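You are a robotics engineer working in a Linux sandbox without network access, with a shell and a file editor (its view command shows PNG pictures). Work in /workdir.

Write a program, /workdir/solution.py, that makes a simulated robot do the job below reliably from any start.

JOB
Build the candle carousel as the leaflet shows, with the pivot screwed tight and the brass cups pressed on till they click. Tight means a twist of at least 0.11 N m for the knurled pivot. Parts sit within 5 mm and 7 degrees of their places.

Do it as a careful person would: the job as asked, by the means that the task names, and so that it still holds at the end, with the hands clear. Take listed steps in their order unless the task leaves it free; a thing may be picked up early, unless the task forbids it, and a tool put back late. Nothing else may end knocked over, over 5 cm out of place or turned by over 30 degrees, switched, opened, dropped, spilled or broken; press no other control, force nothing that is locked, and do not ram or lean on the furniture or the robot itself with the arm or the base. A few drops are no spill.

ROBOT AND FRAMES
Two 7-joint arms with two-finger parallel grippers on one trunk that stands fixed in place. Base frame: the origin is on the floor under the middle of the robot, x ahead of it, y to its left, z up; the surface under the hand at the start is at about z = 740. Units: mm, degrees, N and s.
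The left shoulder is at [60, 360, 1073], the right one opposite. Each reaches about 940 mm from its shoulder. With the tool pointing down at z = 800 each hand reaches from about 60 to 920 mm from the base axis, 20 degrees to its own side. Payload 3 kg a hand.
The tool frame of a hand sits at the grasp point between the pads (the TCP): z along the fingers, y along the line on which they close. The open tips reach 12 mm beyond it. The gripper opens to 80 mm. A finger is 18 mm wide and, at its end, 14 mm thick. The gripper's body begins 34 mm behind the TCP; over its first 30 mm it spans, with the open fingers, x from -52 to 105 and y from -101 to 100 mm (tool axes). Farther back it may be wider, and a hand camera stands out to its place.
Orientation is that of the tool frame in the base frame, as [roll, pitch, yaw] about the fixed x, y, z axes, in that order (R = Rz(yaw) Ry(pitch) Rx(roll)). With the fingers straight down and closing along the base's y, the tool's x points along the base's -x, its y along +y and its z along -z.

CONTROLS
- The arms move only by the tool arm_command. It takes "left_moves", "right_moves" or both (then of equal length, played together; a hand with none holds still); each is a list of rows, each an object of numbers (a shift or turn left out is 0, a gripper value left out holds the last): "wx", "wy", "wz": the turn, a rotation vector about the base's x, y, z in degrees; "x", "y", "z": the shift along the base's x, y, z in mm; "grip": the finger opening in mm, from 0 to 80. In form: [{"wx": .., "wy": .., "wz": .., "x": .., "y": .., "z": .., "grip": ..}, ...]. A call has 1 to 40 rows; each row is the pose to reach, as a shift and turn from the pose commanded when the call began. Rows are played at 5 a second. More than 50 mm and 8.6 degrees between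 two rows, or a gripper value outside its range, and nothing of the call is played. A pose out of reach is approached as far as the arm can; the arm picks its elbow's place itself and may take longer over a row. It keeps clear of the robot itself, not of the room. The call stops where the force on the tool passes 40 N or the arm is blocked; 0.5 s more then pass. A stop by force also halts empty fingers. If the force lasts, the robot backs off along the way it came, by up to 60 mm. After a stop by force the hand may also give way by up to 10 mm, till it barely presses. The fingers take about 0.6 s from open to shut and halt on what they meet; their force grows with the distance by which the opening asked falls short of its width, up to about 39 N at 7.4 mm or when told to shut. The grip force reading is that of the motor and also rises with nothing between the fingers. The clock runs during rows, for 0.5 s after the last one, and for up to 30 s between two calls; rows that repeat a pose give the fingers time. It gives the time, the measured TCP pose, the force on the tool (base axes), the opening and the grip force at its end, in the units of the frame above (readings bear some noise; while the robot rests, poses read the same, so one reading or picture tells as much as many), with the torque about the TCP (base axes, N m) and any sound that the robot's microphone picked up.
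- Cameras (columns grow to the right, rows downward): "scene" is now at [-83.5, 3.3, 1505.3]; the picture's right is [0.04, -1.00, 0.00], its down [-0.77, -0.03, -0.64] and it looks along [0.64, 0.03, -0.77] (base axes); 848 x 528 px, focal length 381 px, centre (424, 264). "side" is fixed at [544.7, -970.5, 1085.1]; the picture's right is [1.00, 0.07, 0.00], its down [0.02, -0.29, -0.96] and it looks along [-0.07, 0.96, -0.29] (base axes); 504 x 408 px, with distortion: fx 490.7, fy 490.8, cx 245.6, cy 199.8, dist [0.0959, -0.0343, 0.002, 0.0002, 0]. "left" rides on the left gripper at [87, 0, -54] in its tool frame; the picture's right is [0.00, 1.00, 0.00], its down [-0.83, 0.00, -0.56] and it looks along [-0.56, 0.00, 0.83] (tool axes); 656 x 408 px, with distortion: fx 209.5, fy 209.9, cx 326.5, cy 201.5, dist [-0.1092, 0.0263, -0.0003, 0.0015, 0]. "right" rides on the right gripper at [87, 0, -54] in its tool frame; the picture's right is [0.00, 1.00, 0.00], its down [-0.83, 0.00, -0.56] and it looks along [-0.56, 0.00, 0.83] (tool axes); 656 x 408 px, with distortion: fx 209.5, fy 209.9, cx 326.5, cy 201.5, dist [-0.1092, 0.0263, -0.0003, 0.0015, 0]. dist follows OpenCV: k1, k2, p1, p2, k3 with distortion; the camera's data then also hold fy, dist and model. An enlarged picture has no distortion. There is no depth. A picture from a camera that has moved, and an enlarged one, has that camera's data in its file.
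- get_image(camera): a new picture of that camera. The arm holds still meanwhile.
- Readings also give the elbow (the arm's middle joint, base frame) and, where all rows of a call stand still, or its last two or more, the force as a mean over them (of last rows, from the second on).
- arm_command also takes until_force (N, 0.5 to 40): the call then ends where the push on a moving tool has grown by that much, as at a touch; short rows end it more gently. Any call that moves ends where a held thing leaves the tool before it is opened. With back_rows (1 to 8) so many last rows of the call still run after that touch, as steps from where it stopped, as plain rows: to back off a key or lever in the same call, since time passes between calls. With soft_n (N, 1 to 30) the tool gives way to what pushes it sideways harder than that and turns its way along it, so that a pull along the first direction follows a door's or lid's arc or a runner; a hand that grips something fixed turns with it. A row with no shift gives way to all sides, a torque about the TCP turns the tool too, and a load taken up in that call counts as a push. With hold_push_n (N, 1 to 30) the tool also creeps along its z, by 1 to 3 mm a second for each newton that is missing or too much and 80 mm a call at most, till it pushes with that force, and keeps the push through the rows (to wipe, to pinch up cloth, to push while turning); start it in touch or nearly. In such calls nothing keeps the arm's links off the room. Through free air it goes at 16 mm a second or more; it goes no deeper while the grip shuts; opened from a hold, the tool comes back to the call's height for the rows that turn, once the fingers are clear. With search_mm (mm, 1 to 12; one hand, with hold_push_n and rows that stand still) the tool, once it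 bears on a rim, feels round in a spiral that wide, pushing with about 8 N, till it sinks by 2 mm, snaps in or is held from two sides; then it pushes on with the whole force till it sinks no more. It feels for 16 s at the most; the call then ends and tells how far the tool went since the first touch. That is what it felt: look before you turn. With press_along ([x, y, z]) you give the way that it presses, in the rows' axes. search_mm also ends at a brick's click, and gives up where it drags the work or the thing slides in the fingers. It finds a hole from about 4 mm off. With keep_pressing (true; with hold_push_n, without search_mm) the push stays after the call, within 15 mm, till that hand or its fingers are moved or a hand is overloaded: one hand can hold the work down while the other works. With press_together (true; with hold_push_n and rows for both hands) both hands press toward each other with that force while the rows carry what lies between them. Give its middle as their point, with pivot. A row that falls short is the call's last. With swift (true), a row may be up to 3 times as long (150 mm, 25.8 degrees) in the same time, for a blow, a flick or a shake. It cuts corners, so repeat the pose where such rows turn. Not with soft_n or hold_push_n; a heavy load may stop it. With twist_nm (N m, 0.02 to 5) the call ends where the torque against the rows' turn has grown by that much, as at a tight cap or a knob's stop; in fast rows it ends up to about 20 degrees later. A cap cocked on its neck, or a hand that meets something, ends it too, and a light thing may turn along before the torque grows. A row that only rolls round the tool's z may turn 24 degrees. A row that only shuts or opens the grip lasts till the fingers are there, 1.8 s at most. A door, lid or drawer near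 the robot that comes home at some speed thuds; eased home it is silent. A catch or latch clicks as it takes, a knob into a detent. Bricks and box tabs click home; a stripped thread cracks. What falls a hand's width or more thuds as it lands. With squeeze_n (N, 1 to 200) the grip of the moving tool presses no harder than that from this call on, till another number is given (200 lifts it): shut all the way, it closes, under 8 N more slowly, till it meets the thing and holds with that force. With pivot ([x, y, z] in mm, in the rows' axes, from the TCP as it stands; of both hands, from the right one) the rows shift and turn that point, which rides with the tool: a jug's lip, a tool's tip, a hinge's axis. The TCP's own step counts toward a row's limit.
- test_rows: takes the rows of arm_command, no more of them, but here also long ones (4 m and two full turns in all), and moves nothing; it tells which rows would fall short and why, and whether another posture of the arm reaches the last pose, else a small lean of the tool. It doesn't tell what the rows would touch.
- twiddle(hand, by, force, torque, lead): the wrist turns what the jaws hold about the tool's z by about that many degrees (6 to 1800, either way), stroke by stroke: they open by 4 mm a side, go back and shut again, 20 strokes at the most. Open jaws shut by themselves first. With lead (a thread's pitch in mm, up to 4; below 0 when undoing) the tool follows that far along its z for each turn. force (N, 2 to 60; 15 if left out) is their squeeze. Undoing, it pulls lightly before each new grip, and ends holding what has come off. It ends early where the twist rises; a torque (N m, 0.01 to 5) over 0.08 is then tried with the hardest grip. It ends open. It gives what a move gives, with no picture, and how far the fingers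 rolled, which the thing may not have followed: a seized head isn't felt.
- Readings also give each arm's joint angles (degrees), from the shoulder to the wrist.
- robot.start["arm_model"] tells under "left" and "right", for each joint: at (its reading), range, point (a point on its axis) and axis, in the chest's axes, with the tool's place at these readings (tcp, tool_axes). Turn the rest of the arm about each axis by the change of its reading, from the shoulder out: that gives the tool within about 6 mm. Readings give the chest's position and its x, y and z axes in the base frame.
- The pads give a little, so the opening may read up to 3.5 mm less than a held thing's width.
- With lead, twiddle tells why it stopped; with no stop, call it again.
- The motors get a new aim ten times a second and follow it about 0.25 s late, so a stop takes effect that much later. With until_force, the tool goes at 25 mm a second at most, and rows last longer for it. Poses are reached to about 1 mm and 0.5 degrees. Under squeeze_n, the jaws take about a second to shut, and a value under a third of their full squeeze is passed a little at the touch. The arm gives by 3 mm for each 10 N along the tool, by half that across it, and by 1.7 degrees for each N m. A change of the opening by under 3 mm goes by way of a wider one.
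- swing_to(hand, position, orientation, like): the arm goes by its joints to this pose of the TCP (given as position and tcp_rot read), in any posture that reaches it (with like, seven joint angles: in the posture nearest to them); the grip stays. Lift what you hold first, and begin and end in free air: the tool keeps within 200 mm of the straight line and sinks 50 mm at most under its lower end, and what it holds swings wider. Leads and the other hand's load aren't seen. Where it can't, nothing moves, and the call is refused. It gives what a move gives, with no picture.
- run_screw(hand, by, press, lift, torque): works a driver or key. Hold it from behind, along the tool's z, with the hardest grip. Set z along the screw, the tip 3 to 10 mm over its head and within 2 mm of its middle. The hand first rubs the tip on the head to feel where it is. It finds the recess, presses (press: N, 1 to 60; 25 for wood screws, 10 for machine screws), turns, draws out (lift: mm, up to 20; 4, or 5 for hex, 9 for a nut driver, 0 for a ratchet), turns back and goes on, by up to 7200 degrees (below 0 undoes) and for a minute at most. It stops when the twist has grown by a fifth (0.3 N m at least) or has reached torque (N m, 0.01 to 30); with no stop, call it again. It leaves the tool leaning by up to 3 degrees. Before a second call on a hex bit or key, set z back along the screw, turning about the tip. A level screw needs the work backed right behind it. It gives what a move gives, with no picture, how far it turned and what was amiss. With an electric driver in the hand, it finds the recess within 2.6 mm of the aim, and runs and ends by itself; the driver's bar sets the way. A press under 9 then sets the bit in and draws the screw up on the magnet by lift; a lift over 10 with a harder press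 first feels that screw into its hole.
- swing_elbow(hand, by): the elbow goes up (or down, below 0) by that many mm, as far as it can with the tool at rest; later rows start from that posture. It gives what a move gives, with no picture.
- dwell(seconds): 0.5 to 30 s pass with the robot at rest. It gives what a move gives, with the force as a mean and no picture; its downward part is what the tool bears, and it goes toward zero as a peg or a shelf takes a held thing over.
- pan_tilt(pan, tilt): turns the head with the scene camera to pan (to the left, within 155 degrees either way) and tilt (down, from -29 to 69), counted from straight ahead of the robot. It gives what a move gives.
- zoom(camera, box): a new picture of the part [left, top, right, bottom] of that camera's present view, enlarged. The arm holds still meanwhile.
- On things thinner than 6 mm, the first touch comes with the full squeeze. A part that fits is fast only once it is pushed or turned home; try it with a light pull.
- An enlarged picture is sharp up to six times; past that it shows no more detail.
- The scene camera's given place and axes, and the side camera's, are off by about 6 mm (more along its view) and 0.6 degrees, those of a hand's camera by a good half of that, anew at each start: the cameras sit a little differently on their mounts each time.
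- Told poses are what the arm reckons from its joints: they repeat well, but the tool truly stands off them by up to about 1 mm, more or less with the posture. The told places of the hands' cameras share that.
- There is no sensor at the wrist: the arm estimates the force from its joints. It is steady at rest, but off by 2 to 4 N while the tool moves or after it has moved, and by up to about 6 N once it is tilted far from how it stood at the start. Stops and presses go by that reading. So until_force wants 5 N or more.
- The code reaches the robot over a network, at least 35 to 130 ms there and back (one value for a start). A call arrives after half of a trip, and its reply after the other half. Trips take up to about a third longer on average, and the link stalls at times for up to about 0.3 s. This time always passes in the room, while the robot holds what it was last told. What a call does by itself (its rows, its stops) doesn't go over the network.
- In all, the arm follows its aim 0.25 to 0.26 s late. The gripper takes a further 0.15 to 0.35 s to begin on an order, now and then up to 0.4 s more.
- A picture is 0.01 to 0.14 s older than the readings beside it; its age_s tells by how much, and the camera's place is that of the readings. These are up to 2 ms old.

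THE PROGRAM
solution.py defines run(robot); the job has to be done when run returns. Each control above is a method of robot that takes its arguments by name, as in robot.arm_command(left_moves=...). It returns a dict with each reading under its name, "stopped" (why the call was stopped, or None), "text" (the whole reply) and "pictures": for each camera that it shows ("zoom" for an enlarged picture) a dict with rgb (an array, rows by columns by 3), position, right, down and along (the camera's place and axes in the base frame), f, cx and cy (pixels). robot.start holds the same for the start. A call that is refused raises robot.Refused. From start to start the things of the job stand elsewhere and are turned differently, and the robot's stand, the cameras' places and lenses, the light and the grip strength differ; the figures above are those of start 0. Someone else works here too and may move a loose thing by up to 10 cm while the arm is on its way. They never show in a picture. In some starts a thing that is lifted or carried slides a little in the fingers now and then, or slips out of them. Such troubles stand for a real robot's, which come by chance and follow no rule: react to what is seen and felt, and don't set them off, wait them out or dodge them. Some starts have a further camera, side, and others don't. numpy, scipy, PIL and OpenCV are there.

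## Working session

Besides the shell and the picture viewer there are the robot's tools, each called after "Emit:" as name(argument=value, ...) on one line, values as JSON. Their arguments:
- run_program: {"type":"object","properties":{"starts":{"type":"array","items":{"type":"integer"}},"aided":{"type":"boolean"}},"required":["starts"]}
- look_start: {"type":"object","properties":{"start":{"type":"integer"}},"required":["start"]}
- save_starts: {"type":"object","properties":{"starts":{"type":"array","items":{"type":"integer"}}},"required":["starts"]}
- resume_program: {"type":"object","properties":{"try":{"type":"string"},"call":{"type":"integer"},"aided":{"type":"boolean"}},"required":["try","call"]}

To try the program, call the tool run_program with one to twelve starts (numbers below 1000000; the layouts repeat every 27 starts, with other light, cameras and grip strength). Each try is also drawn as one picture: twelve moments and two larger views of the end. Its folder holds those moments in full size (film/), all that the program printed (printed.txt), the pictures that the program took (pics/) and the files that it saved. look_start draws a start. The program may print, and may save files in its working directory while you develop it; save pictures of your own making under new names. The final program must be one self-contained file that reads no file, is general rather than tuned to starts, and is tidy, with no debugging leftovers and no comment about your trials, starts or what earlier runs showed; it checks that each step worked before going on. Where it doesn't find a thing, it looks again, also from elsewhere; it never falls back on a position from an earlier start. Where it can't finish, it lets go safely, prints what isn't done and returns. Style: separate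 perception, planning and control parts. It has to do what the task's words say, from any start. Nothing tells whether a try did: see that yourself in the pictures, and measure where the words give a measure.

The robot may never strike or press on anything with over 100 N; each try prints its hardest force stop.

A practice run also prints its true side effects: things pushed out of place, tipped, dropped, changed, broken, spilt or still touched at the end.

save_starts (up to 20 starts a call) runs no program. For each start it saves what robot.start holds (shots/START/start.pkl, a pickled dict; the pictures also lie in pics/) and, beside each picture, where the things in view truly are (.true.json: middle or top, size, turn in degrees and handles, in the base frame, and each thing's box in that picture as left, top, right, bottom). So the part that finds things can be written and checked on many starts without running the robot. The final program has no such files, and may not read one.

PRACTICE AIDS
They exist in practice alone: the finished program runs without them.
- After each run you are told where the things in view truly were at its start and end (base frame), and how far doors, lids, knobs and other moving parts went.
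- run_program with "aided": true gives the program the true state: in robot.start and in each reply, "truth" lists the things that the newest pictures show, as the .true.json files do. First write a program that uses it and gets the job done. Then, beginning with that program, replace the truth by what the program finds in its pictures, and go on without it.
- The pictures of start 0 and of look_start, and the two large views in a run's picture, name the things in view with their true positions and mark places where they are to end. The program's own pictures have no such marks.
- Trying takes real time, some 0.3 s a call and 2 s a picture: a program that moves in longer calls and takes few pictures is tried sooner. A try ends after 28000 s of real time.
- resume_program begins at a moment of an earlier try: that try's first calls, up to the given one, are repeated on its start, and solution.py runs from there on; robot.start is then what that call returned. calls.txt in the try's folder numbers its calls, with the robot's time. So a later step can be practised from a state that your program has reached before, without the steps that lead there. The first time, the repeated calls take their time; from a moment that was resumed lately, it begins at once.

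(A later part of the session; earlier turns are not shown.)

```bash
cd /workdir; cat dev/src/e_kin.py dev/src/f_plan.py dev/src/g_ctrl.py
```

```text
# ======================================================================================
# Planning: kinematics
# ======================================================================================

def lean_and_yaw(poses):
    """Splits tool poses into a lean (a level rotation vector) after a yaw from the pose DOWN."""
    x, z = poses[..., :3, 0], poses[..., :3, 2]
    axis = np.cross(-Z, z)
    sine = norm(axis, axis=-1, keepdims=True)
    upright = x[..., :2] + z[..., :2] * x[..., 2:] / np.maximum(1 - z[..., 2:], 1e-6)
    return (axis / np.maximum(sine, 1e-9) * np.degrees(np.arctan2(sine, -z[..., 2:])),
            np.degrees(np.arctan2(-upright[..., 1], -upright[..., 0])))


class Kinematics:
    """One arm's joints, from the model that the robot gives at the start. Works on many poses at once."""
    STRETCHED = 42.0   # the elbow's bend below which the arm is too near its full stretch

    def __init__(self, model, chest):
        self.home = np.array(model["at"])
        self.low, self.high = np.array(model["range"], float).T
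        self.low[3] = self.STRETCHED
        self.points = moved(chest, model["point"])
        self.axes = np.array([unit(chest[:3, :3] @ axis) for axis in model["axis"]])
        self.tool = chest @ frame(np.array(model["tool_axes"]).T, model["tcp"])
        self.skews = np.array([np.cross(np.eye(3), axis) for axis in self.axes])
        self.shoulder = self.points[0]

    def forward(self, joints):
        """The tool's poses, and a point and the direction of each joint's axis."""
        a = np.radians(joints - self.home)[..., None, None]
        links = np.tile(np.eye(4), (len(joints), 7, 1, 1))
        links[..., :3, :3] += np.sin(a) * self.skews + (1 - np.cos(a)) * (self.skews @ self.skews)
        links[..., :3, 3] = self.points - (links[..., :3, :3] @ self.points[..., None])[..., 0]
        for i in range(1, 7):
            links[:, i] = links[:, i - 1] @ links[:, i]
        points = (links[..., :3, :3] @ self.points[..., None])[..., 0] + links[..., :3, 3]
        return links[:, 6] @ self.tool, points, (links[..., :3, :3] @ self.axes[..., None])[..., 0]

    def inverse(self, poses):
        """Joint angles with the elbow up, and the strain of each posture (inf: out of reach)."""
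        poses = np.asarray(poses)
        reach = poses[:, :3, 3] - self.shoulder
        bearing = np.degrees(np.arctan2(reach[:, 1], reach[:, 0]))
        joints = np.tile([0.0, 20, 0, 110, 0, 45, 0], (len(poses), 1))
        joints[:, 0], joints[:, 6] = -bearing, lean_and_yaw(poses)[1] - bearing
        ease = np.array([1, 1, 0.3, 1, 1, 1, 1])
        for _ in range(16):
            tool, points, axes = self.forward(joints)
            twist = np.cross(tool[:, :3, :3], poses[:, :3, :3], axis=1).sum(2) / 2
            error = np.c_[poses[:, :3, 3] - tool[:, :3, 3], 4 * np.degrees(twist)]
            slope = np.concatenate([np.radians(np.cross(axes, tool[:, None, :3, 3] - points)), 4 * axes], 2) * ease[:, None]
            change = ease * (slope @ np.linalg.solve(slope.transpose(0, 2, 1) @ slope + 0.02 * np.eye(6), error[..., None]))[..., 0]
            joints += change / np.maximum(abs(change).max(1, keepdims=True) / 25, 1)
            joints[:, 3] = np.maximum(joints[:, 3], self.STRETCHED - 6)
        middle = (self.low + self.high) / 2
        joints = middle + wrap(joints - middle)
        spare = np.minimum(joints - self.low, self.high - joints)
        strain = (np.clip(1 - spare / 28, 0, 1) ** 2).sum(1) * 1.5 + (joints[:, 4] / 110) ** 4
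        return joints, np.where((norm(error, axis=1) < 1) & (spare.min(1) > 4), strain, np.inf)

    def spine(self, joints):
        """Points along the arm's middle, from the shoulder to the wrist."""
        tool, points, _ = self.forward(joints)
        corners = points[:, 0], points[:, 2], points[:, 3], points[:, 4], points[:, 6] - 107 * tool[:, :3, 2]
        return np.concatenate([np.linspace(a, b, count, False, axis=1) for a, b, count in
                               zip(corners, corners[1:], (3, 1, 4, 1))] + [corners[-1][:, None]], 1)
# ======================================================================================
# Planning: grasps and routes
# ======================================================================================

HOVER = 55.0          # how far back along its fingers the hand looks before it closes in
PICK_GAP, PUT_GAP = 11.0, 7.0   # by how much the fingers open wider than the part


@functools.lru_cache(maxsize=64)
def hand_cloud(opening):
    """Points on the hand, and the distance that each has to keep."""
    solids = hand_shape(opening).solids
    spacings, margins = [4, 4, 5, 6, 6] * 2 + [12] * len(HAND_BODY), [0.5, 0.5, 2, 3, 3] * 2 + [5] * len(HAND_BODY)
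    clouds = [solid.cloud(spacing) for solid, spacing in zip(solids, spacings)]
    return np.vstack(clouds), np.repeat(margins, [len(cloud) for cloud in clouds])


def likenesses(body):
    """The poses in which a part is the same as it is now."""
    kind, pose = body.shape, body.pose
    if kind is HUB and pose[2, 2] < 0:
        pose = pose @ turn(180 * X, kind.centre)
    if kind.repeat == ROUND:
        pose = shift(pose[:3, 3]) @ turn(swing(Z, pose[:3, 2]))
    return np.array([pose @ turn(yaw * Z) for yaw in range(0, 360, kind.repeat)])


def nearest_likeness(body, pose):
    """The pose in which a part is the same as it is now, and turned most like `pose`."""
    relative = inverse(body.pose) @ pose
    yaw = heading((relative[0, 0] + relative[1, 1], relative[1, 0] - relative[0, 1]))
    return body.pose @ turn((yaw if body.shape.repeat == ROUND else yaw - wrap(yaw, body.shape.repeat)) * Z)


def backed(pose, distance=HOVER):
    return pose @ shift(-distance * Z)


@dataclass(eq=False)
class Reach:
    """A pose of the tool at a part or at its goal."""
    body: Body
    pose: np.ndarray
    cost: float
    joints: np.ndarray = None


@dataclass(eq=False)
class Move:
    """How one arm takes a part to a goal; `hold` is the tool's pose in the part's frame."""
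    arm: object
    pick: Reach
    put: Reach
    hold: np.ndarray
    cost: float


class Choice:
    """Reaches to choose from. Their surroundings are checked only when the best one is asked for."""

    def __init__(self, reaches, crowding):
        self.reaches = sorted((reach for reach in reaches if reach.cost < np.inf), key=lambda reach: reach.cost)
        self.crowding = crowding
        self.bound = self.reaches[0].cost if self.reaches else np.inf

    def best(self):
        best = Reach(None, None, np.inf)
        for reach in self.reaches:
            if reach.cost > best.cost - 0.1:
                break
            cost = reach.cost + self.crowding(reach)
            if cost < best.cost:
                best = Reach(reach.body, reach.pose, cost)
        return best


class Planner:
    """Chooses arms, grasps and routes for what the scene holds."""
    EASY = 6.0   # the cost up to which no other way is looked for

    def __init__(self, arms, scene):
        self.arms, self.scene = arms, scene
        self.shunned = []   # tool poses at which something went wrong

    def obstacles(self, arm, but=()):
        return self.scene.obstacles(but) + [Body(hand_shape(80), other.pose) for other in self.arms if other is not arm]

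    def clearances(self, arm, poses, joints, opening, obstacles, enough, load=None):
        """How near the arm comes to each obstacle in these poses."""
        points, margins = hand_cloud(round(opening))
        if load:
            points = np.vstack([points, moved(load.pose, load.shape.cloud)])
            margins = np.pad(margins, (0, len(points) - len(margins)))
        spine = arm.kinematics.spine(joints)[:, 4:].reshape(-1, 3)
        points = np.vstack([moved(pose, points) for pose in poses] + [spine])
        margins = np.r_[np.tile(margins, len(poses)), np.full(len(spine), 68)]
        low, high = (points - margins[:, None]).min(0), (points + margins[:, None]).max(0)
        for body in obstacles:
            if norm(np.clip(body.centre, low, high) - body.centre) < body.shape.radius + enough:
                yield body.clearance(points, margins, enough)

    def crowding(self, arm, poses, joints, opening, obstacles):
        """A cost for passing close by things, inf for touching one."""
        cost = 0.0
        for clearance in self.clearances(arm, poses, joints, opening, obstacles, 6.0):
            if clearance < 0:
                return np.inf
            cost += (1 - clearance / 6) ** 2
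        return cost

    def price(self, arm, reaches):
        """Adds the arm's strain to each reach's cost. The pose that the hand is lined up for is cheaper."""
        if not reaches:
            return
        poses = np.array([reach.pose for reach in reaches])
        joints, costs = arm.kinematics.inverse(poses)
        costs += abs(joints[:, 6] - arm.joints[6]) / 700 + (1 + poses[:, 2, 2]) ** 2

        def like(pose, mm):
            return (norm(poses[:, :3, 3] - pose[:3, 3], axis=1) < mm) & ((poses[:, :3, :3] * pose[:3, :3]).sum((1, 2)) > 2.9)
        costs += 0.7 * ~like(backed(arm.aim, -HOVER), 30) + sum(1.5 * like(pose, 15) for pose in self.shunned)
        for reach, angles, cost in zip(reaches, joints, costs):
            reach.joints, reach.cost = angles, reach.cost + cost

    def choices(self, arm, groups, opening, rise, but=()):
        """A choice for each group of reaches. The hand comes along its fingers and leaves upward, or the reverse."""
        obstacles = self.obstacles(arm, but)

        def crowding(reach):
            poses = [shift(z * Z) @ reach.pose for z in rise] + [backed(reach.pose, d) for d in (20, HOVER)]
            return self.crowding(arm, poses, reach.joints[None], opening, obstacles)
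        self.price(arm, [reach for group in groups for reach in group])
        return [Choice(group, crowding) for group in groups]

    def picks(self, arm, part):
        """For each grasp, where the hand may take the part. A vane's square arm rolls straight between the pads."""
        kind, poses = part.shape, likenesses(part)
        rolls = (0, 12, -12, 23, -23, 32, -32, 40, -40) if kind is VANE else (0,)
        burden = self.burden(part)
        groups = [[Reach(part, pose, burden + (roll / 33) ** 4 + abs(roll) / 100)
                   for roll in rolls for pose in poses @ (turn(roll * X, VANE_AXIS) @ hold)
                   if pose[2, 2] < -0.3 and abs(pose[2, 1]) < 0.5] for hold, _ in kind.grasps]
        return self.choices(arm, groups, kind.width + PICK_GAP, (0, 25))

    def puts(self, arm, goals, holds, but=()):
        """For each hold, where the hand may set the part down. `goals` gives each goal's cost."""
        poses = {goal: likenesses(goal) for goal in goals}
        groups = [[Reach(goal, pose, cost) for goal, cost in goals.items() for pose in poses[goal] @ hold
                   if pose[2, 2] < -0.3] for hold in holds]
        kind = next(iter(goals)).shape
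        return self.choices(arm, groups, kind.width + PUT_GAP, (1.5, kind.depth + 12), but)

    def burden(self, part):
        """A cost for other parts that lie on this one."""
        cloud = moved(part.pose, part.shape.cloud)
        path = np.vstack([cloud + z * Z for z in (5, 10, 15, 20, 30)])
        return 3 * sum(other.clearance(path, np.zeros(len(path)), 1) < 0.5 for other in self.scene.loose if other is not part)

    def cheapest(self, parts, goals):
        """The best move of one of these parts to one of these goals, or None."""
        grasps, options = parts[0].shape.grasps, []
        for arm in self.arms:
            puts = self.puts(arm, goals, [hold for hold, _ in grasps], parts if len(parts) == 1 else ())
            for part in parts:
                options += [(dislike + pick.bound + put.bound, arm, pick, put, hold, dislike)
                            for (hold, dislike), pick, put in zip(grasps, self.picks(arm, part), puts)]
        moves = []
        for bound, arm, pick, put, hold, dislike in sorted(options, key=lambda option: option[0]):
            if bound >= min([np.inf] + [move.cost for move in moves]) - 0.15 * len(moves):
                break
            if pick.best.body and put.best.body:
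                moves.append(Move(arm, pick.best, put.best, hold, dislike + pick.best.cost + put.best.cost))
        return min(moves, key=lambda move: move.cost, default=None)

    def next_move(self, parts, seats, patience=3.0):
        """The best move to a seat, or else to a free spot from where the part can be taken better."""
        direct = self.cheapest(parts, dict.fromkeys(seats, 0))
        if direct and direct.cost < self.EASY:
            return direct
        aside = self.cheapest(parts, self.free_spots(parts[0].shape))
        return aside if aside and not (direct and direct.cost < aside.cost + patience) else direct

    def free_spots(self, kind):
        """Places on the tray, within both arms' reach, where a part can be laid down; each with a cost."""
        scene, spots = self.scene, []
        for x, y in itertools.product(range(-150, 91, 30), range(-360, 361, 30)):
            spot = moved(scene.origin, (x, y, -BASE_HEIGHT))
            room = min(body.clearance(spot + np.outer((5, 15), Z), np.zeros(2), 90) for body in scene.things())
            ranges = np.array([norm((spot - arm.kinematics.shoulder)[:2]) for arm in self.arms])
            if room > kind.half[:2].max() + 10:
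                spots.append(((1 - room / 90) + np.clip(abs(ranges - 500) - 200, 0, None).sum() / 40, spot))
        chosen = []
        for cost, spot in sorted(spots, key=lambda entry: entry[0]):
            if len(chosen) < 3 and all(norm(spot - other) > 80 for _, other in chosen):
                chosen.append((cost, spot))
        lies = [(np.eye(4), 0.5, 0)]
        if kind is VANE:
            lies = [(turn(yaw * Z) @ turn(9 * Y) @ turn(roll * X), drop, abs(roll + 10) / 40 + drop / 5)
                    for yaw in range(0, 360, 60) for roll, drop in ((-10, 0.5), (0, 0.5), (-58, 10), (-64, 4), (-70, 1))]
        goals = {}
        for (cost, spot), (lie, drop, dislike) in itertools.product(chosen, lies):
            goal = Body(kind, shift(spot) @ lie @ shift(-kind.centre))
            goal.pose = shift((drop - scene.height(goal)) * Z) @ goal.pose
            goals[goal] = cost + dislike
        return goals

    def turning(self, seat, grasps, width, angle):
        """An arm and a hold with which a seated part can be turned by an angle, or None."""
        options, obstacles = [], self.scene.obstacles()
        arc = np.array([turn(share * angle * Z, seat.pose[:3, 3]) for share in np.linspace(0, 1, 6)])
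        starts = [(pose @ hold, dislike) for pose in likenesses(seat) for hold, dislike in grasps]
        for arm in self.arms:
            joints, strains = arm.kinematics.inverse(np.vstack([arc @ start for start, _ in starts]))
            options += [(dislike + strain.max(), arm, start, angles)
                        for (start, dislike), angles, strain in zip(starts, joints.reshape(-1, 6, 7), strains.reshape(-1, 6))
                        if strain.max() < np.inf and abs(np.diff(angles, axis=0)).max() < 90]
        best, least = None, np.inf
        for cost, arm, start, angles in sorted(options, key=lambda option: option[0]):
            if cost > least - 0.5:
                break
            cost += self.crowding(arm, [*(arc @ start), backed(start)], angles, width + PUT_GAP, obstacles)
            cost += sum(1.5 * (max(gap(start, pose)) < 20) for pose in self.shunned)
            if cost < least:
                best, least = (arm, start), cost
        return best

    def route(self, arm, goal, opening):
        """Rows that take the hand up, round the shoulder and down to a goal, as low as is safe; or None."""
        obstacles, best, most = self.obstacles(arm), None, -np.inf
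        for level in np.arange(min(arm.aim[2, 3], goal[2, 3]), 1290, 30):
            across = sweep(arm, *(shift(max(0, level - pose[2, 3]) * Z) @ pose for pose in (arm.aim, goal)))
            joints, strains = arm.kinematics.inverse(across)
            room = min(self.clearances(arm, across, joints, max(opening, arm.opening), obstacles, 25, arm.load), default=25)
            room -= 20 * np.isinf(strains[1:]).any()
            if room > most + 1:
                best, most = steps(arm.aim, across[0], 35, 8) + across + steps(across[-1], goal, 30, 8), room
            if room >= 25:
                break
        return best if most > -10 else None


def sweep(arm, start, goal):
    """Rows from start to goal round the shoulder, with the wrist turning the way that its range allows."""
    shoulder = arm.kinematics.shoulder
    leans, yaws = lean_and_yaw(np.array([start, goal]))
    first, last = (np.r_[lean, yaw, heading(pose[:3, 3] - shoulder), norm((pose[:3, 3] - shoulder)[:2]), pose[2, 3]]
                   for lean, yaw, pose in zip(leans, yaws, (start, goal)))
    wanted = arm.kinematics.inverse([goal])[0][0, 6] - arm.joints[6] + last[4] - first[4]
    last[3] = first[3] + wanted + wrap(last[3] - first[3] - wanted)

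    def pose(values):
        yaw, bearing, radius, z = values[3:]
        place = moved(turn(bearing * Z), (radius, 0, 0)) + (*shoulder[:2], z)
        return shift(place) @ turn(values[:3]) @ turn(yaw * Z) @ DOWN
    samples = [pose(values) for values in np.linspace(first, last, 13)]
    longest = np.max([gap(a, b) for a, b in zip(samples, samples[1:])], axis=0)
    return [pose(values) for values in np.linspace(first, last, int(12 * (longest / (42, 8)).max()) + 2)]
# ======================================================================================
# Control: the arms and the cameras
# ======================================================================================

SIDES = "left", "right"
ROW_SECONDS = 0.2


class Mishap(Exception):
    """A step didn't go as planned; it may be tried again."""


class Arm:
    """One arm: its readings, the pose that it was last told, its load and its moves."""

    def __init__(self, rig, side):
        self.rig, self.side = rig, side
        reading = rig.reading
        chest = frame(np.array(reading["chest axes"]).T, reading["chest position"])
        self.kinematics = Kinematics(reading["arm_model"][side], chest)
        self.rest = shift(self.kinematics.shoulder + (320, 0, 170)) @ DOWN
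        self.aim = self.pose
        self.load = None   # the part between the fingers, with its pose in the tool frame

    @property
    def pose(self):
        return tool_pose(self.rig.reading, self.side)

    @property
    def opening(self):
        return self.rig.reading[self.side + "_grip_width"]

    @property
    def joints(self):
        return np.array(self.rig.reading[self.side + "_joint angles"])

    @property
    def holding(self):
        return self.load is not None and abs(self.opening - self.load.shape.width) < 4

    def bodies(self):
        """The hand and the limbs, as they hide things from a camera."""
        spine = self.kinematics.spine(self.joints[None])[0]
        return [Body(hand_shape(round(self.opening)), self.pose)] + [
            Body(LIMB, shift(a) @ turn(swing(Z, b - a))) for a, b in zip(spine, spine[1:])]

    def rows(self, poses, grip):
        rows = []
        for pose in poses:
            values = np.r_[pose[:3, 3] - self.aim[:3, 3], turn_of(pose @ inverse(self.aim))]
            rows.append(dict(zip(("x", "y", "z", "wx", "wy", "wz"), values.round(3).tolist())))
            if grip is not None:
                rows[-1]["grip"] = float(np.clip(grip, 0, 80))
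        return {self.side + "_moves": rows}

    def play(self, poses, grip=None, **options):
        """Plays one row for each pose and returns the last reply."""
        for first in range(0, len(poses), 40):
            part = poses[first:first + 40]
            reply = self.rig.call("arm_command", **self.rows(part, grip), **options)
            if reply["stopped"] or "out of reach" in reply["text"]:
                self.aim = self.pose
                raise Mishap(f"the {self.side} arm stopped: {reply['stopped'] or 'out of reach'}")
            self.aim = part[-1]
        return reply

    def glide(self, pose, speed=150, rest=0, **options):
        """Goes straight to a pose at so many mm a second, and stays there for `rest` rows."""
        degrees = min(8.0, 1 + speed / 15)
        return self.play(steps(self.aim, pose, speed * ROW_SECONDS, degrees) + [pose] * rest, **options)

    def grip(self, opening, **options):
        self.play([self.aim], opening, **options)

    def circle(self, centre, angle, degrees, sink=0.0):
        """Turns the hand about the upright through a point, by so many degrees a row."""
        shares = np.linspace(0, 1, int(np.ceil(abs(angle) / degrees)) + 1)[1:]
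        return self.play([shift(-share * sink * Z) @ turn(share * angle * Z, centre) @ self.aim for share in shares])


class Rig:
    """The robot with its two arms and its cameras."""

    def __init__(self, robot):
        self.robot = robot
        self.reading = {key: value for key, value in robot.start.items() if key != "pictures"}
        self.arms = {side: Arm(self, side) for side in SIDES}
        self.lenses = {name: robot.start["pictures"][name] for name in ("scene", *SIDES)}
        self.mounts = {side: inverse(arm.pose) @ told_pose(self.lenses[side]) for side, arm in self.arms.items()}
        self.corrections = {name: np.eye(4) for name in self.lenses}
        self.balances = {name: np.ones(3) for name in self.lenses}

    def call(self, name, **arguments):
        try:
            reply = getattr(self.robot, name)(**arguments)
        except self.robot.Refused as refusal:
            raise Mishap(f"{name} was refused: {refusal}") from refusal
        self.reading.update({key: value for key, value in reply.items() if key in self.reading})
        return reply

    def turn_head(self, pan, tilt):
        self.call("pan_tilt", pan=pan, tilt=tilt)
        self.lenses["scene"] = self.call("get_image", camera="scene")["pictures"]["scene"]

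    def camera_pose(self, name):
        told = self.arms[name].pose @ self.mounts[name] if name in SIDES else told_pose(self.lenses[name])
        return told @ self.corrections[name]

    def look(self, name, points):
        """An enlarged view that holds the points, as far as the camera faces them."""
        lens = self.lenses[name]
        q = moved(inverse(self.camera_pose(name)), points)
        q[:, 2] = np.maximum(q[:, 2], 0.45 * norm(q[:, :2], axis=1))
        matrix = np.array([[lens["f"], 0, lens["cx"]], [0, lens.get("fy", lens["f"]), lens["cy"]], [0, 0, 1]])
        distortion = np.array(lens.get("dist", np.zeros(5)), float)
        pixels = cv2.projectPoints(q, np.zeros(3), np.zeros(3), matrix, distortion)[0][:, 0]
        size = np.array(lens["rgb"].shape[1::-1])
        low, high = np.clip(pixels.min(0), 0, size), np.clip(pixels.max(0), 0, size)
        half = np.minimum(np.maximum((high - low) / 2 + 7, size / 12), size / 2)
        middle = np.clip((low + high) / 2, half, size - half)
        reply = self.call("zoom", camera=name, box=np.r_[middle - half, middle + half].round(1).tolist())
        picture = reply["pictures"]["zoom"]
        screens = self.arms[name].bodies()[:1] if name in SIDES else sum((arm.bodies() for arm in self.arms.values()), [])
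        if name in SIDES:
            screens[0].shape = Shape("fingers and palm", screens[0].shape.solids[:1 - len(HAND_BODY)])
        return View(picture, Standpoint(told_pose(picture) @ self.corrections[name]), self.balances[name], screens)
```

```bash
cd /workdir; cat dev/src/h_eyes.py; cat dev/dbg.py
```

```text
# ======================================================================================
# Perception at work: which pictures to take, and what to learn from them
# ======================================================================================

class Eyes:
    """Keeps the scene up to date. It moves the head, but never an arm."""
    CELL = 250

    def __init__(self, rig):
        self.rig = rig
        self.scene = Scene(self.find_base())

    def find_base(self, others=()):
        """The base's pose from the scene camera, which looks to other sides if need be."""
        rig = self.rig
        for direction in (None, (0, 48), (25, 45), (-25, 45), (0, 62)):
            if direction:
                rig.turn_head(*direction)
            view = rig.look("scene", np.array(list(itertools.product((300, 1000), (-560, 560), [TABLE_LEVEL]))))
            base = Body(BASE, spot_base(view))
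            rig.balances["scene"] = rig.balances["scene"] * colour_balance(view, base.pose[:3, 3])
            views = [rig.look("scene", base.centre + 1.2 * (base.points - base.centre))]
            for reach in (14, 5):
                fit([base], views, reach, [doubt(12, (0.7, 0.7, 4))], others)
            if agreement(base, views, others)[0] > 0.5:
                return base.pose
            rig.balances["scene"] = np.ones(3)
        raise Mishap("the base isn't to be seen")

    def calibrate_hand(self, arm):
        """Finds where a hand's camera truly sits, from its own fingers and the level base below them."""
        rig, side, base = self.rig, arm.side, self.scene.base
        wide = rig.look(side, base.centre + 1.4 * (base.points - base.centre))
        gains = colour_balance(wide, base.pose[:3, 3])
        rig.balances[side], wide.rgb = rig.balances[side] * gains, wide.rgb * gains
        close = [rig.look(side, moved(arm.pose, list(itertools.product((-20, 20), ys, (-36, 20)))))
                 for ys in ((-75, 75), (-75, -30), (30, 75))]
        told = wide.standpoint.pose
        hand = Body(Shape("fingers", hand_shape(arm.opening).solids[:1 - len(HAND_BODY)]),
                    told @ inverse(rig.mounts[side] @ rig.corrections[side]))
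        standpoint, fixed = Standpoint(told, (5, 0.4)), doubt(0.01, 0.001)
        for view in (wide, *close):
            view.standpoint, view.screens = standpoint, []
        tries = []
        for offset in [(0, 0, 0), *itertools.product((-3.5, 3.5), (-3.5, 3.5), (-6, 6))]:
            standpoint.pose = told @ shift(offset)
            fit([hand], close[:1], 5, [fixed])
            tries.append((agreement(hand, close[:1])[0], standpoint.pose))
        standpoint.pose, standpoint.slack = max(tries, key=lambda entry: entry[0])[1], (0.01, 0.001)
        base.pose = levelled(base.pose, TABLE_LEVEL + TRAY_HEIGHT + BASE_HEIGHT)
        for reach in (20, 6):
            fit([base], [wide], reach, [doubt((15, 15, 3), (0.01, 0.01, 3))], [hand])
        standpoint.slack = 3, 0.5
        fit([hand, base], [wide, *close], 1.5, [fixed, doubt((5, 5, 2), (0.01, 0.01, 2))])
        rig.corrections[side] = rig.corrections[side] @ inverse(told) @ standpoint.pose
        if min(agreement(hand, close)[0], agreement(base, [wide], [hand])[0]) < 0.5:
            raise Mishap(f"the {side} camera doesn't show the fingers and the base clearly")

    def calibrate_head(self):
        """Lays the scene out round the base as the hands saw it, and makes the scene camera agree."""
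        rig = self.rig
        self.scene.lay_out(self.scene.base.pose)
        base, tray = (Body(body.shape, body.pose) for body in (self.scene.base, self.scene.tray))
        views = [rig.look("scene", base.centre + 1.3 * (base.points - base.centre)), rig.look("scene", tray.points)]
        told = views[0].standpoint.pose
        views[0].standpoint = views[1].standpoint = standpoint = Standpoint(told, (8, 0.6))
        fit([base], views[:1], 25, [doubt(0.01, 0.001)])
        fit([base, tray], views, 5, [doubt(0.01, 0.001), doubt(0.5, 0.02)])
        rig.corrections["scene"] = rig.corrections["scene"] @ inverse(told) @ standpoint.pose

    def find_leaflet(self):
        scene = self.scene
        view = self.rig.look("scene", moved(scene.origin, list(itertools.product((100, 420), (-540, 540), (-27, 220)))))
        scene.leaflet.pose = spot_leaflet(view, scene.origin)
        fit([scene.leaflet], [view], 8, [doubt((8, 8, 0.1), (0.05, 0.05, 3))])

    def cells(self):
        """Points on the tray's level that stand for the whole working area, the nearest to the base first."""
        places = itertools.product((-115, 135), np.arange(-2, 3) * self.CELL, [-BASE_HEIGHT])
        return moved(self.scene.origin, sorted(places, key=norm))

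    def survey(self):
        for cell in self.cells():
            self.inspect("scene", cell, 0.75 * self.CELL)

    def inspect(self, camera, centre, radius):
        """Brings the loose parts within a radius of a point up to date."""
        centre = np.r_[centre[:2], self.scene.origin[2, 3] - BASE_HEIGHT]
        tall = [part.points for part in self.scene.loose if norm((part.centre - centre)[:2]) < radius]
        view = self.rig.look(camera, np.vstack([centre + ring(radius + 50, 0), centre + ring(radius, 70), *tall]))
        Finder(self.scene, view, centre, radius).run()

    def study(self, camera, part):
        """Measures a loose part closely. One that stands about straight is taken to stand flat."""
        views, others = [self.rig.look(camera, part.points)], self.scene.things()
        fit([part], views, 2, [doubt(3, 8)], others)
        if part.shape in (HUB, TURNTABLE):
            match_holes(part, views, others)
            fit([part], views, 1, [doubt(2, 3)], others)
        if part.shape is not VANE and angle_between(part.pose[:3, 2], Z) < 5:
            flat = Body(part.shape, levelled(part.pose, part.pose[2, 3]))
            floating = self.scene.height(flat)
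            flat.pose = shift(-floating * (abs(floating) < 2.5) * Z) @ flat.pose
            others.remove(part)
            fit([flat], views, 2, [doubt((3, 3, 0.5), (0.1, 0.1, 2))], others)
            if agreement(flat, views, others, 0.3)[0] > agreement(part, views, others, 0.3)[0] - 0.08:
                part.pose = flat.pose

    def measure_holders(self, arm, seat):
        """Measures the base and what stands on it, up to and with `seat`, from this arm's camera."""
        scene = self.scene
        chain = [seat]
        while chain[0].holder:
            chain.insert(0, chain[0].holder)
        others = scene.things() + ([Body(arm.load.shape, arm.pose @ arm.load.pose)] if arm.load else [])
        base, before = scene.base, scene.base.pose
        views = [self.rig.look(arm.side, base.points)]
        for reach in (3, 10, None):
            pose = before if reach else self.find_base([other for other in others if not isinstance(other, Seat)])
            base.pose = levelled(pose, before[2, 3])
            base.pose = base.pose @ turn(round(heading((inverse(pose) @ before)[:3, 0]) / 90) * 90 * Z)
            fit([base], views, reach or 8, [doubt((8, 8, 1.5), (0.15, 0.15, 4))], others)
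            if agreement(base, views, others)[0] > 0.6:
                break
        else:
            base.pose = before
            raise Mishap("the base isn't where it was")
        for link in chain[1:]:
            if link.shape.repeat != ROUND:
                views = views[:1] + [self.rig.look(arm.side, link.points)] * (link is seat)
                self.measure_seated(link, views, others)

    @staticmethod
    def measure_seated(seat, views, others):
        """Measures the turntable or the hub, which have a little play and may have turned."""
        yaw = heading((inverse(seat.place) @ seat.offset)[:3, 0])
        seat.offset = seat.place @ turn(yaw * Z)
        fit([seat], views, 2, [doubt((0.4, 0.4, 0.25), (0.3, 0.3, 0.01))], others)
        if len(views) > 1:
            match_holes(seat, views[1:], others)
            fit([seat], views, 1.5, [doubt((0.3, 0.3, 0.15), (0.2, 0.2, 3))], others)

    def measure_load(self, arm):
        """Measures how the part lies between the fingers; it may have slid or turned."""
        load, tool = arm.load, arm.pose
        kind, expected = load.shape, tool @ load.pose
        views = [self.rig.look(arm.side, moved(expected, kind.centre + 1.15 * (kind.points - kind.centre)))]

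        def tried(change, reach, prior):
            body = Body(kind, tool @ change @ load.pose)
            fit([body], views, reach, [prior])
            return agreement(body, views, (), 0.35)[0], body.pose
        axes = tool[:3, :3]
        stayed, pose = tried(np.eye(4), 1.5, doubt(0.4, 0.4, axes))
        best = tried(np.eye(4), 3, doubt((3, 1, 3), (3, 6, 2), axes))
        if max(stayed, best[0]) < 0.8:
            changes = [turn(pitch * Y, PAD_MIDDLE * Z) @ shift(z * Z) for pitch in (-30, -14, 0, 14, 30) for z in (0, 5)]
            changes += [shift(x * X) for x in (-6, 6)]
            changes += [load.pose @ turn(roll * X, VANE_AXIS) @ inverse(load.pose)
                        for roll in (-90, -45, 45, 90) if kind is VANE]
            best = max([best] + [tried(change, 5, doubt((5, 2, 5), (10, 12, 4), axes)) for change in changes],
                       key=lambda entry: entry[0])
        if best[0] > stayed + 0.05:
            pose = best[1]
        load.pose = inverse(tool) @ pose

    def confirm(self, camera, seat, proud=0.0):
        """Whether a part is seen to sit on a seat, or so many mm above it."""
        kind, place = seat.shape, seat.pose @ shift(proud * Z)
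        body, others = Body(kind, place), [other for other in self.scene.things() if other is not seat]
        views = [self.rig.look(camera, body.points)]
        fit([body], views, 3, [doubt(1, 3)], others)
        off, lean = norm(body.pose[:3, 3] - place[:3, 3]), angle_between(body.pose[:3, 2], place[:3, 2])
        return agreement(body, views, others)[0] > 0.45 and off < 3 and lean < 6


def levelled(pose, z):
    return shift((*pose[:2, 3], z)) @ turn(heading(pose[:3, 0]) * Z)
"""development wrapper: logs to log.txt, saves views"""
import os; os.environ['OPENBLAS_NUM_THREADS']='1'
import sys,time,pickle,traceback,shutil
import sol
from sol import *
cv2.setNumThreads(1)
np.set_printoptions(precision=1,suppress=True,linewidth=200)
from PIL import Image
G={}
def log(*a):
    with open('log.txt','a') as f: print(f"{G['rig'].reading['time']:.0f}s #{G['n']} c{time.process_time():.0f}",*a,file=f)
def rpy(T): return Rotation.from_matrix(T[:3,:3]).as_euler('xyz',degrees=True)
def ps(T): return f"{T[:3,3]} t{angle_between(T[:3,2],Z):.1f} y{heading(T[:3,0]):.1f}"
def tp(T): l,y=lean_and_yaw(T); return f"{T[:3,3].round()} lean{norm(l):.0f} yaw{y:.0f}"
def overlay(view,bodies,others=()):
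    im=np.clip(view.rgb,0,255).astype(np.uint8)
    for b in bodies:
        if not view.contains(view.pixels(b.points)).any(): continue
        e=expected_edges(b,view,view.hiding(b,[*bodies,*others]))
        if len(e.points)<2: continue
        lim=max(1,.5*view.scale(b.centre)); measure_edges(e,view,2.5*lim)
        for p,o,w in zip(e.pixels,e.offsets,e.weights):
            q=np.round(p).astype(int); cv2.rectangle(im,tuple(map(int,q)),tuple(map(int,q+[1,0])),(0,255,0) if abs(o)<lim and w>.18 else (0,0,255),-1)
    return im
def wrapm(cls,name,after=None,before=None):
    f=getattr(cls,name); static=isinstance(cls.__dict__[name],staticmethod)
    def g(*a,**k):
        m=before(*a,**k) if before else None
        r=f(*a,**k)
        if after: after(r,m,*a,**k)
        return r
    setattr(cls,name,staticmethod(g) if static else g)
def truth(name): return [(t['centre'],t['yaw'],t['tilt']) for t in G['rig'].reading.get('truth',[]) if t['name'].endswith({'cactus':'figure'}.get(name,name))]
def near(b):
    t=truth(b.shape.name); return min(t,key=lambda t:norm(t[0]-b.centre)) if t else ''
def snap(tag):
    b=G['b']; rig=b.rig; robot,rig.robot=rig.robot,None; L=rig.lenses; rig.lenses={k:{**v,'rgb':np.zeros(v['rgb'].shape[:2]+(0,))} for k,v in L.items()}
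    class P(pickle.Pickler):
        def persistent_id(s,o): return o.name.upper() if isinstance(o,Shape) and getattr(sol,o.name.upper(),None) is o else None
    os.makedirs('snap',exist_ok=True)
    with open(f"snap/{G['n']}_{tag}.pkl",'wb') as f: P(f).dump(b)
    rig.robot=robot; rig.lenses=L
def unsnap(f):
    class U(pickle.Unpickler):
        def persistent_load(s,p): return getattr(sol,p)
    return U(open(f,'rb')).load()
def install():
    def call(r,m,rig,name,**a):
        if name=='test_rows': return
        G['n']+=1
        if name=='zoom': return
        ex=[l for l in r['text'].split('\n') if l.startswith(('heard','stopped')) or 'reach' in l]
        h='left' if 'left_moves' in a else 'right'; arm=rig.arms[h]
        if ex: log('  !!',h,ex,arm.pose[:3,3],arm.joints,arm.opening)
        G['trace'].append(f"{arm.pose[2,3]-G['z0']:.1f}/{r[h+'_ft_force'][2]:.0f}"+('*' if ex else ''))
    wrapm(Rig,'call',call)
    def look(r,m,rig,name,p): r.n=G['n']; G['view']=r
    wrapm(Rig,'look',look)
    def mv(r,m,pl,parts,seats,**k): log('plan',parts[0].shape.name,len(parts),r and f"{r.arm.side} cost {r.cost:.1f} pick {tp(r.pick.pose)} {r.pick.cost:.1f} put {tp(r.put.pose)} {r.put.cost:.1f} {'' if isinstance(r.put.body,Seat) else 'ASIDE'}")
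    wrapm(Planner,'next_move',mv)
    wrapm(Eyes,'study',lambda r,m,e,c,p:log(' study',p.shape.name,p.centre,rpy(p.pose),f"{agreement(p,[G['view']],e.scene.things())[0]:.2f} moved",np.array(gap(m,p.pose)),near(p)),lambda e,c,p:(snap('study'),p.pose)[1])
    def insp(r,m,e,c,ce,ra):
        new=[f'+{p.shape.name}{p.centre.round()}t{angle_between(p.pose[:3,2],Z):.0f}' for p in e.scene.loose if p not in m]+[f'-{p.shape.name}{p.centre.round()}' for p in m if p not in e.scene.loose]
        if new: log(' inspect',c,*new)
    wrapm(Eyes,'inspect',insp,lambda e,c,ce,ra:(setattr(e,'args',(c,ce,ra)),snap('inspect'),list(e.scene.loose))[2])
    wrapm(Eyes,'survey',lambda r,m,e:log('survey missing',{k.name:e.scene.missing(k) for k in KINDS if e.scene.missing(k)}))
    def ml(r,m,e,arm):
        d=arm.load.pose@inverse(m); log(' load',arm.load.shape.name,f"w{arm.opening} {agreement(Body(arm.load.shape,arm.pose@arm.load.pose),[G['view']],(),.35)[0]:.2f} d",arm.load.pose[:3,3]-m[:3,3],turn_of(d))
    wrapm(Eyes,'measure_load',ml,lambda e,arm:(snap('load'),arm.load.pose)[1])
    def mh(r,m,e,arm,seat):
        s=seat if getattr(seat.shape,'repeat',0) in(60,120) else e.scene.base
        o=e.scene.things()+([Body(arm.load.shape,arm.pose@arm.load.pose)] if arm.load else [])
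        log(' holder',s.shape.name,ps(s.pose),'%.2f/%.0f'%agreement(s,[G['view']],o),s.offset[:3,3] if s.holder else '','Tz',G['rig'].reading[arm.side+'_torque'][2])
    wrapm(Eyes,'measure_holders',mh,lambda e,arm,seat:(setattr(e,'args',(arm,seat)),snap('holders')))
    wrapm(Eyes,'confirm',lambda r,m,e,c,seat,*a:log(' confirm',seat.shape.name,r,seat.centre,near(seat)),lambda e,*a:(setattr(e,'args',a),snap('confirm')))
    wrapm(Eyes,'calibrate_hand',lambda r,m,e,arm:log('cal',arm.side,e.rig.corrections[arm.side][:3,3],turn_of(e.rig.corrections[arm.side]),ps(e.scene.base.pose),100*e.rig.balances[arm.side]))
    wrapm(Eyes,'find_leaflet',lambda r,m,e:log('leaflet',ps(inverse(e.scene.origin)@e.scene.leaflet.pose),'%.2f'%agreement(e.scene.leaflet,[G['view']])[0],'head',e.rig.corrections['scene'][:3,3],turn_of(e.rig.corrections['scene'])),lambda e:snap('leaflet'))
    wrapm(Builder,'lower',lambda r,m,*a:log(' lower',*G['trace'],r),lambda arm,goal,*a:G.update(trace=[],z0=goal[2,3]))
    wrapm(Builder,'travel',lambda r,m,b,arm,goal,*a,**k:max(gap(arm.pose,goal))>2 and k.get('rest',1) and log(' travel off',np.array(gap(arm.pose,goal)),arm.joints))
    for n in('move_part','run_pivot_down','tighten_pivot'): wrapm(Builder,n,None,lambda *a:snap('step'))
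    def pr(*a):
        log('>>',*a)
        if 'in place' not in a[0]: print(f"{G['rig'].reading['time']:.0f}",str(a[0])[:150])
    sol.print=pr
    init=Builder.__init__
    def binit(b,robot):
        if G.get('resume'):
            o=unsnap(G['resume']); b.__dict__.update(o.__dict__); b.rig.robot=robot; b.prepare=lambda:None
            b.rig.reading.update({k:v for k,v in robot.start.items() if k in b.rig.reading}); G['n']=int(os.path.basename(G['resume']).split('_')[0])
            del b.prepare; Builder.prepare=lambda b:None
            if b.tight: Builder.run_pivot_down=Builder.tighten_pivot=lambda b:None
        else: init(b,robot)
        G.update(b=b,rig=b.rig)
    Builder.__init__=binit
def go(robot,only_prepare=False,resume=None,until=None):
    G.update(n=0,trace=[],z0=0,resume=resume); install(); t=time.time()
    if only_prepare: Builder.build=Builder.prepare; Builder.undone=lambda b:[]; Builder.search=lambda b,k:b.eyes.survey()
    if until:
        fill=Builder.fill
        def f(b,kind):
            if kind.name==until: raise Mishap('until')
            fill(b,kind)
        Builder.fill=f
    try: sol.run(robot)
    except Exception: print(traceback.format_exc()[-900:]); log(traceback.format_exc())
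    snap('end'); print(f'real {time.time()-t:.0f} cpu {time.process_time():.0f}')
```

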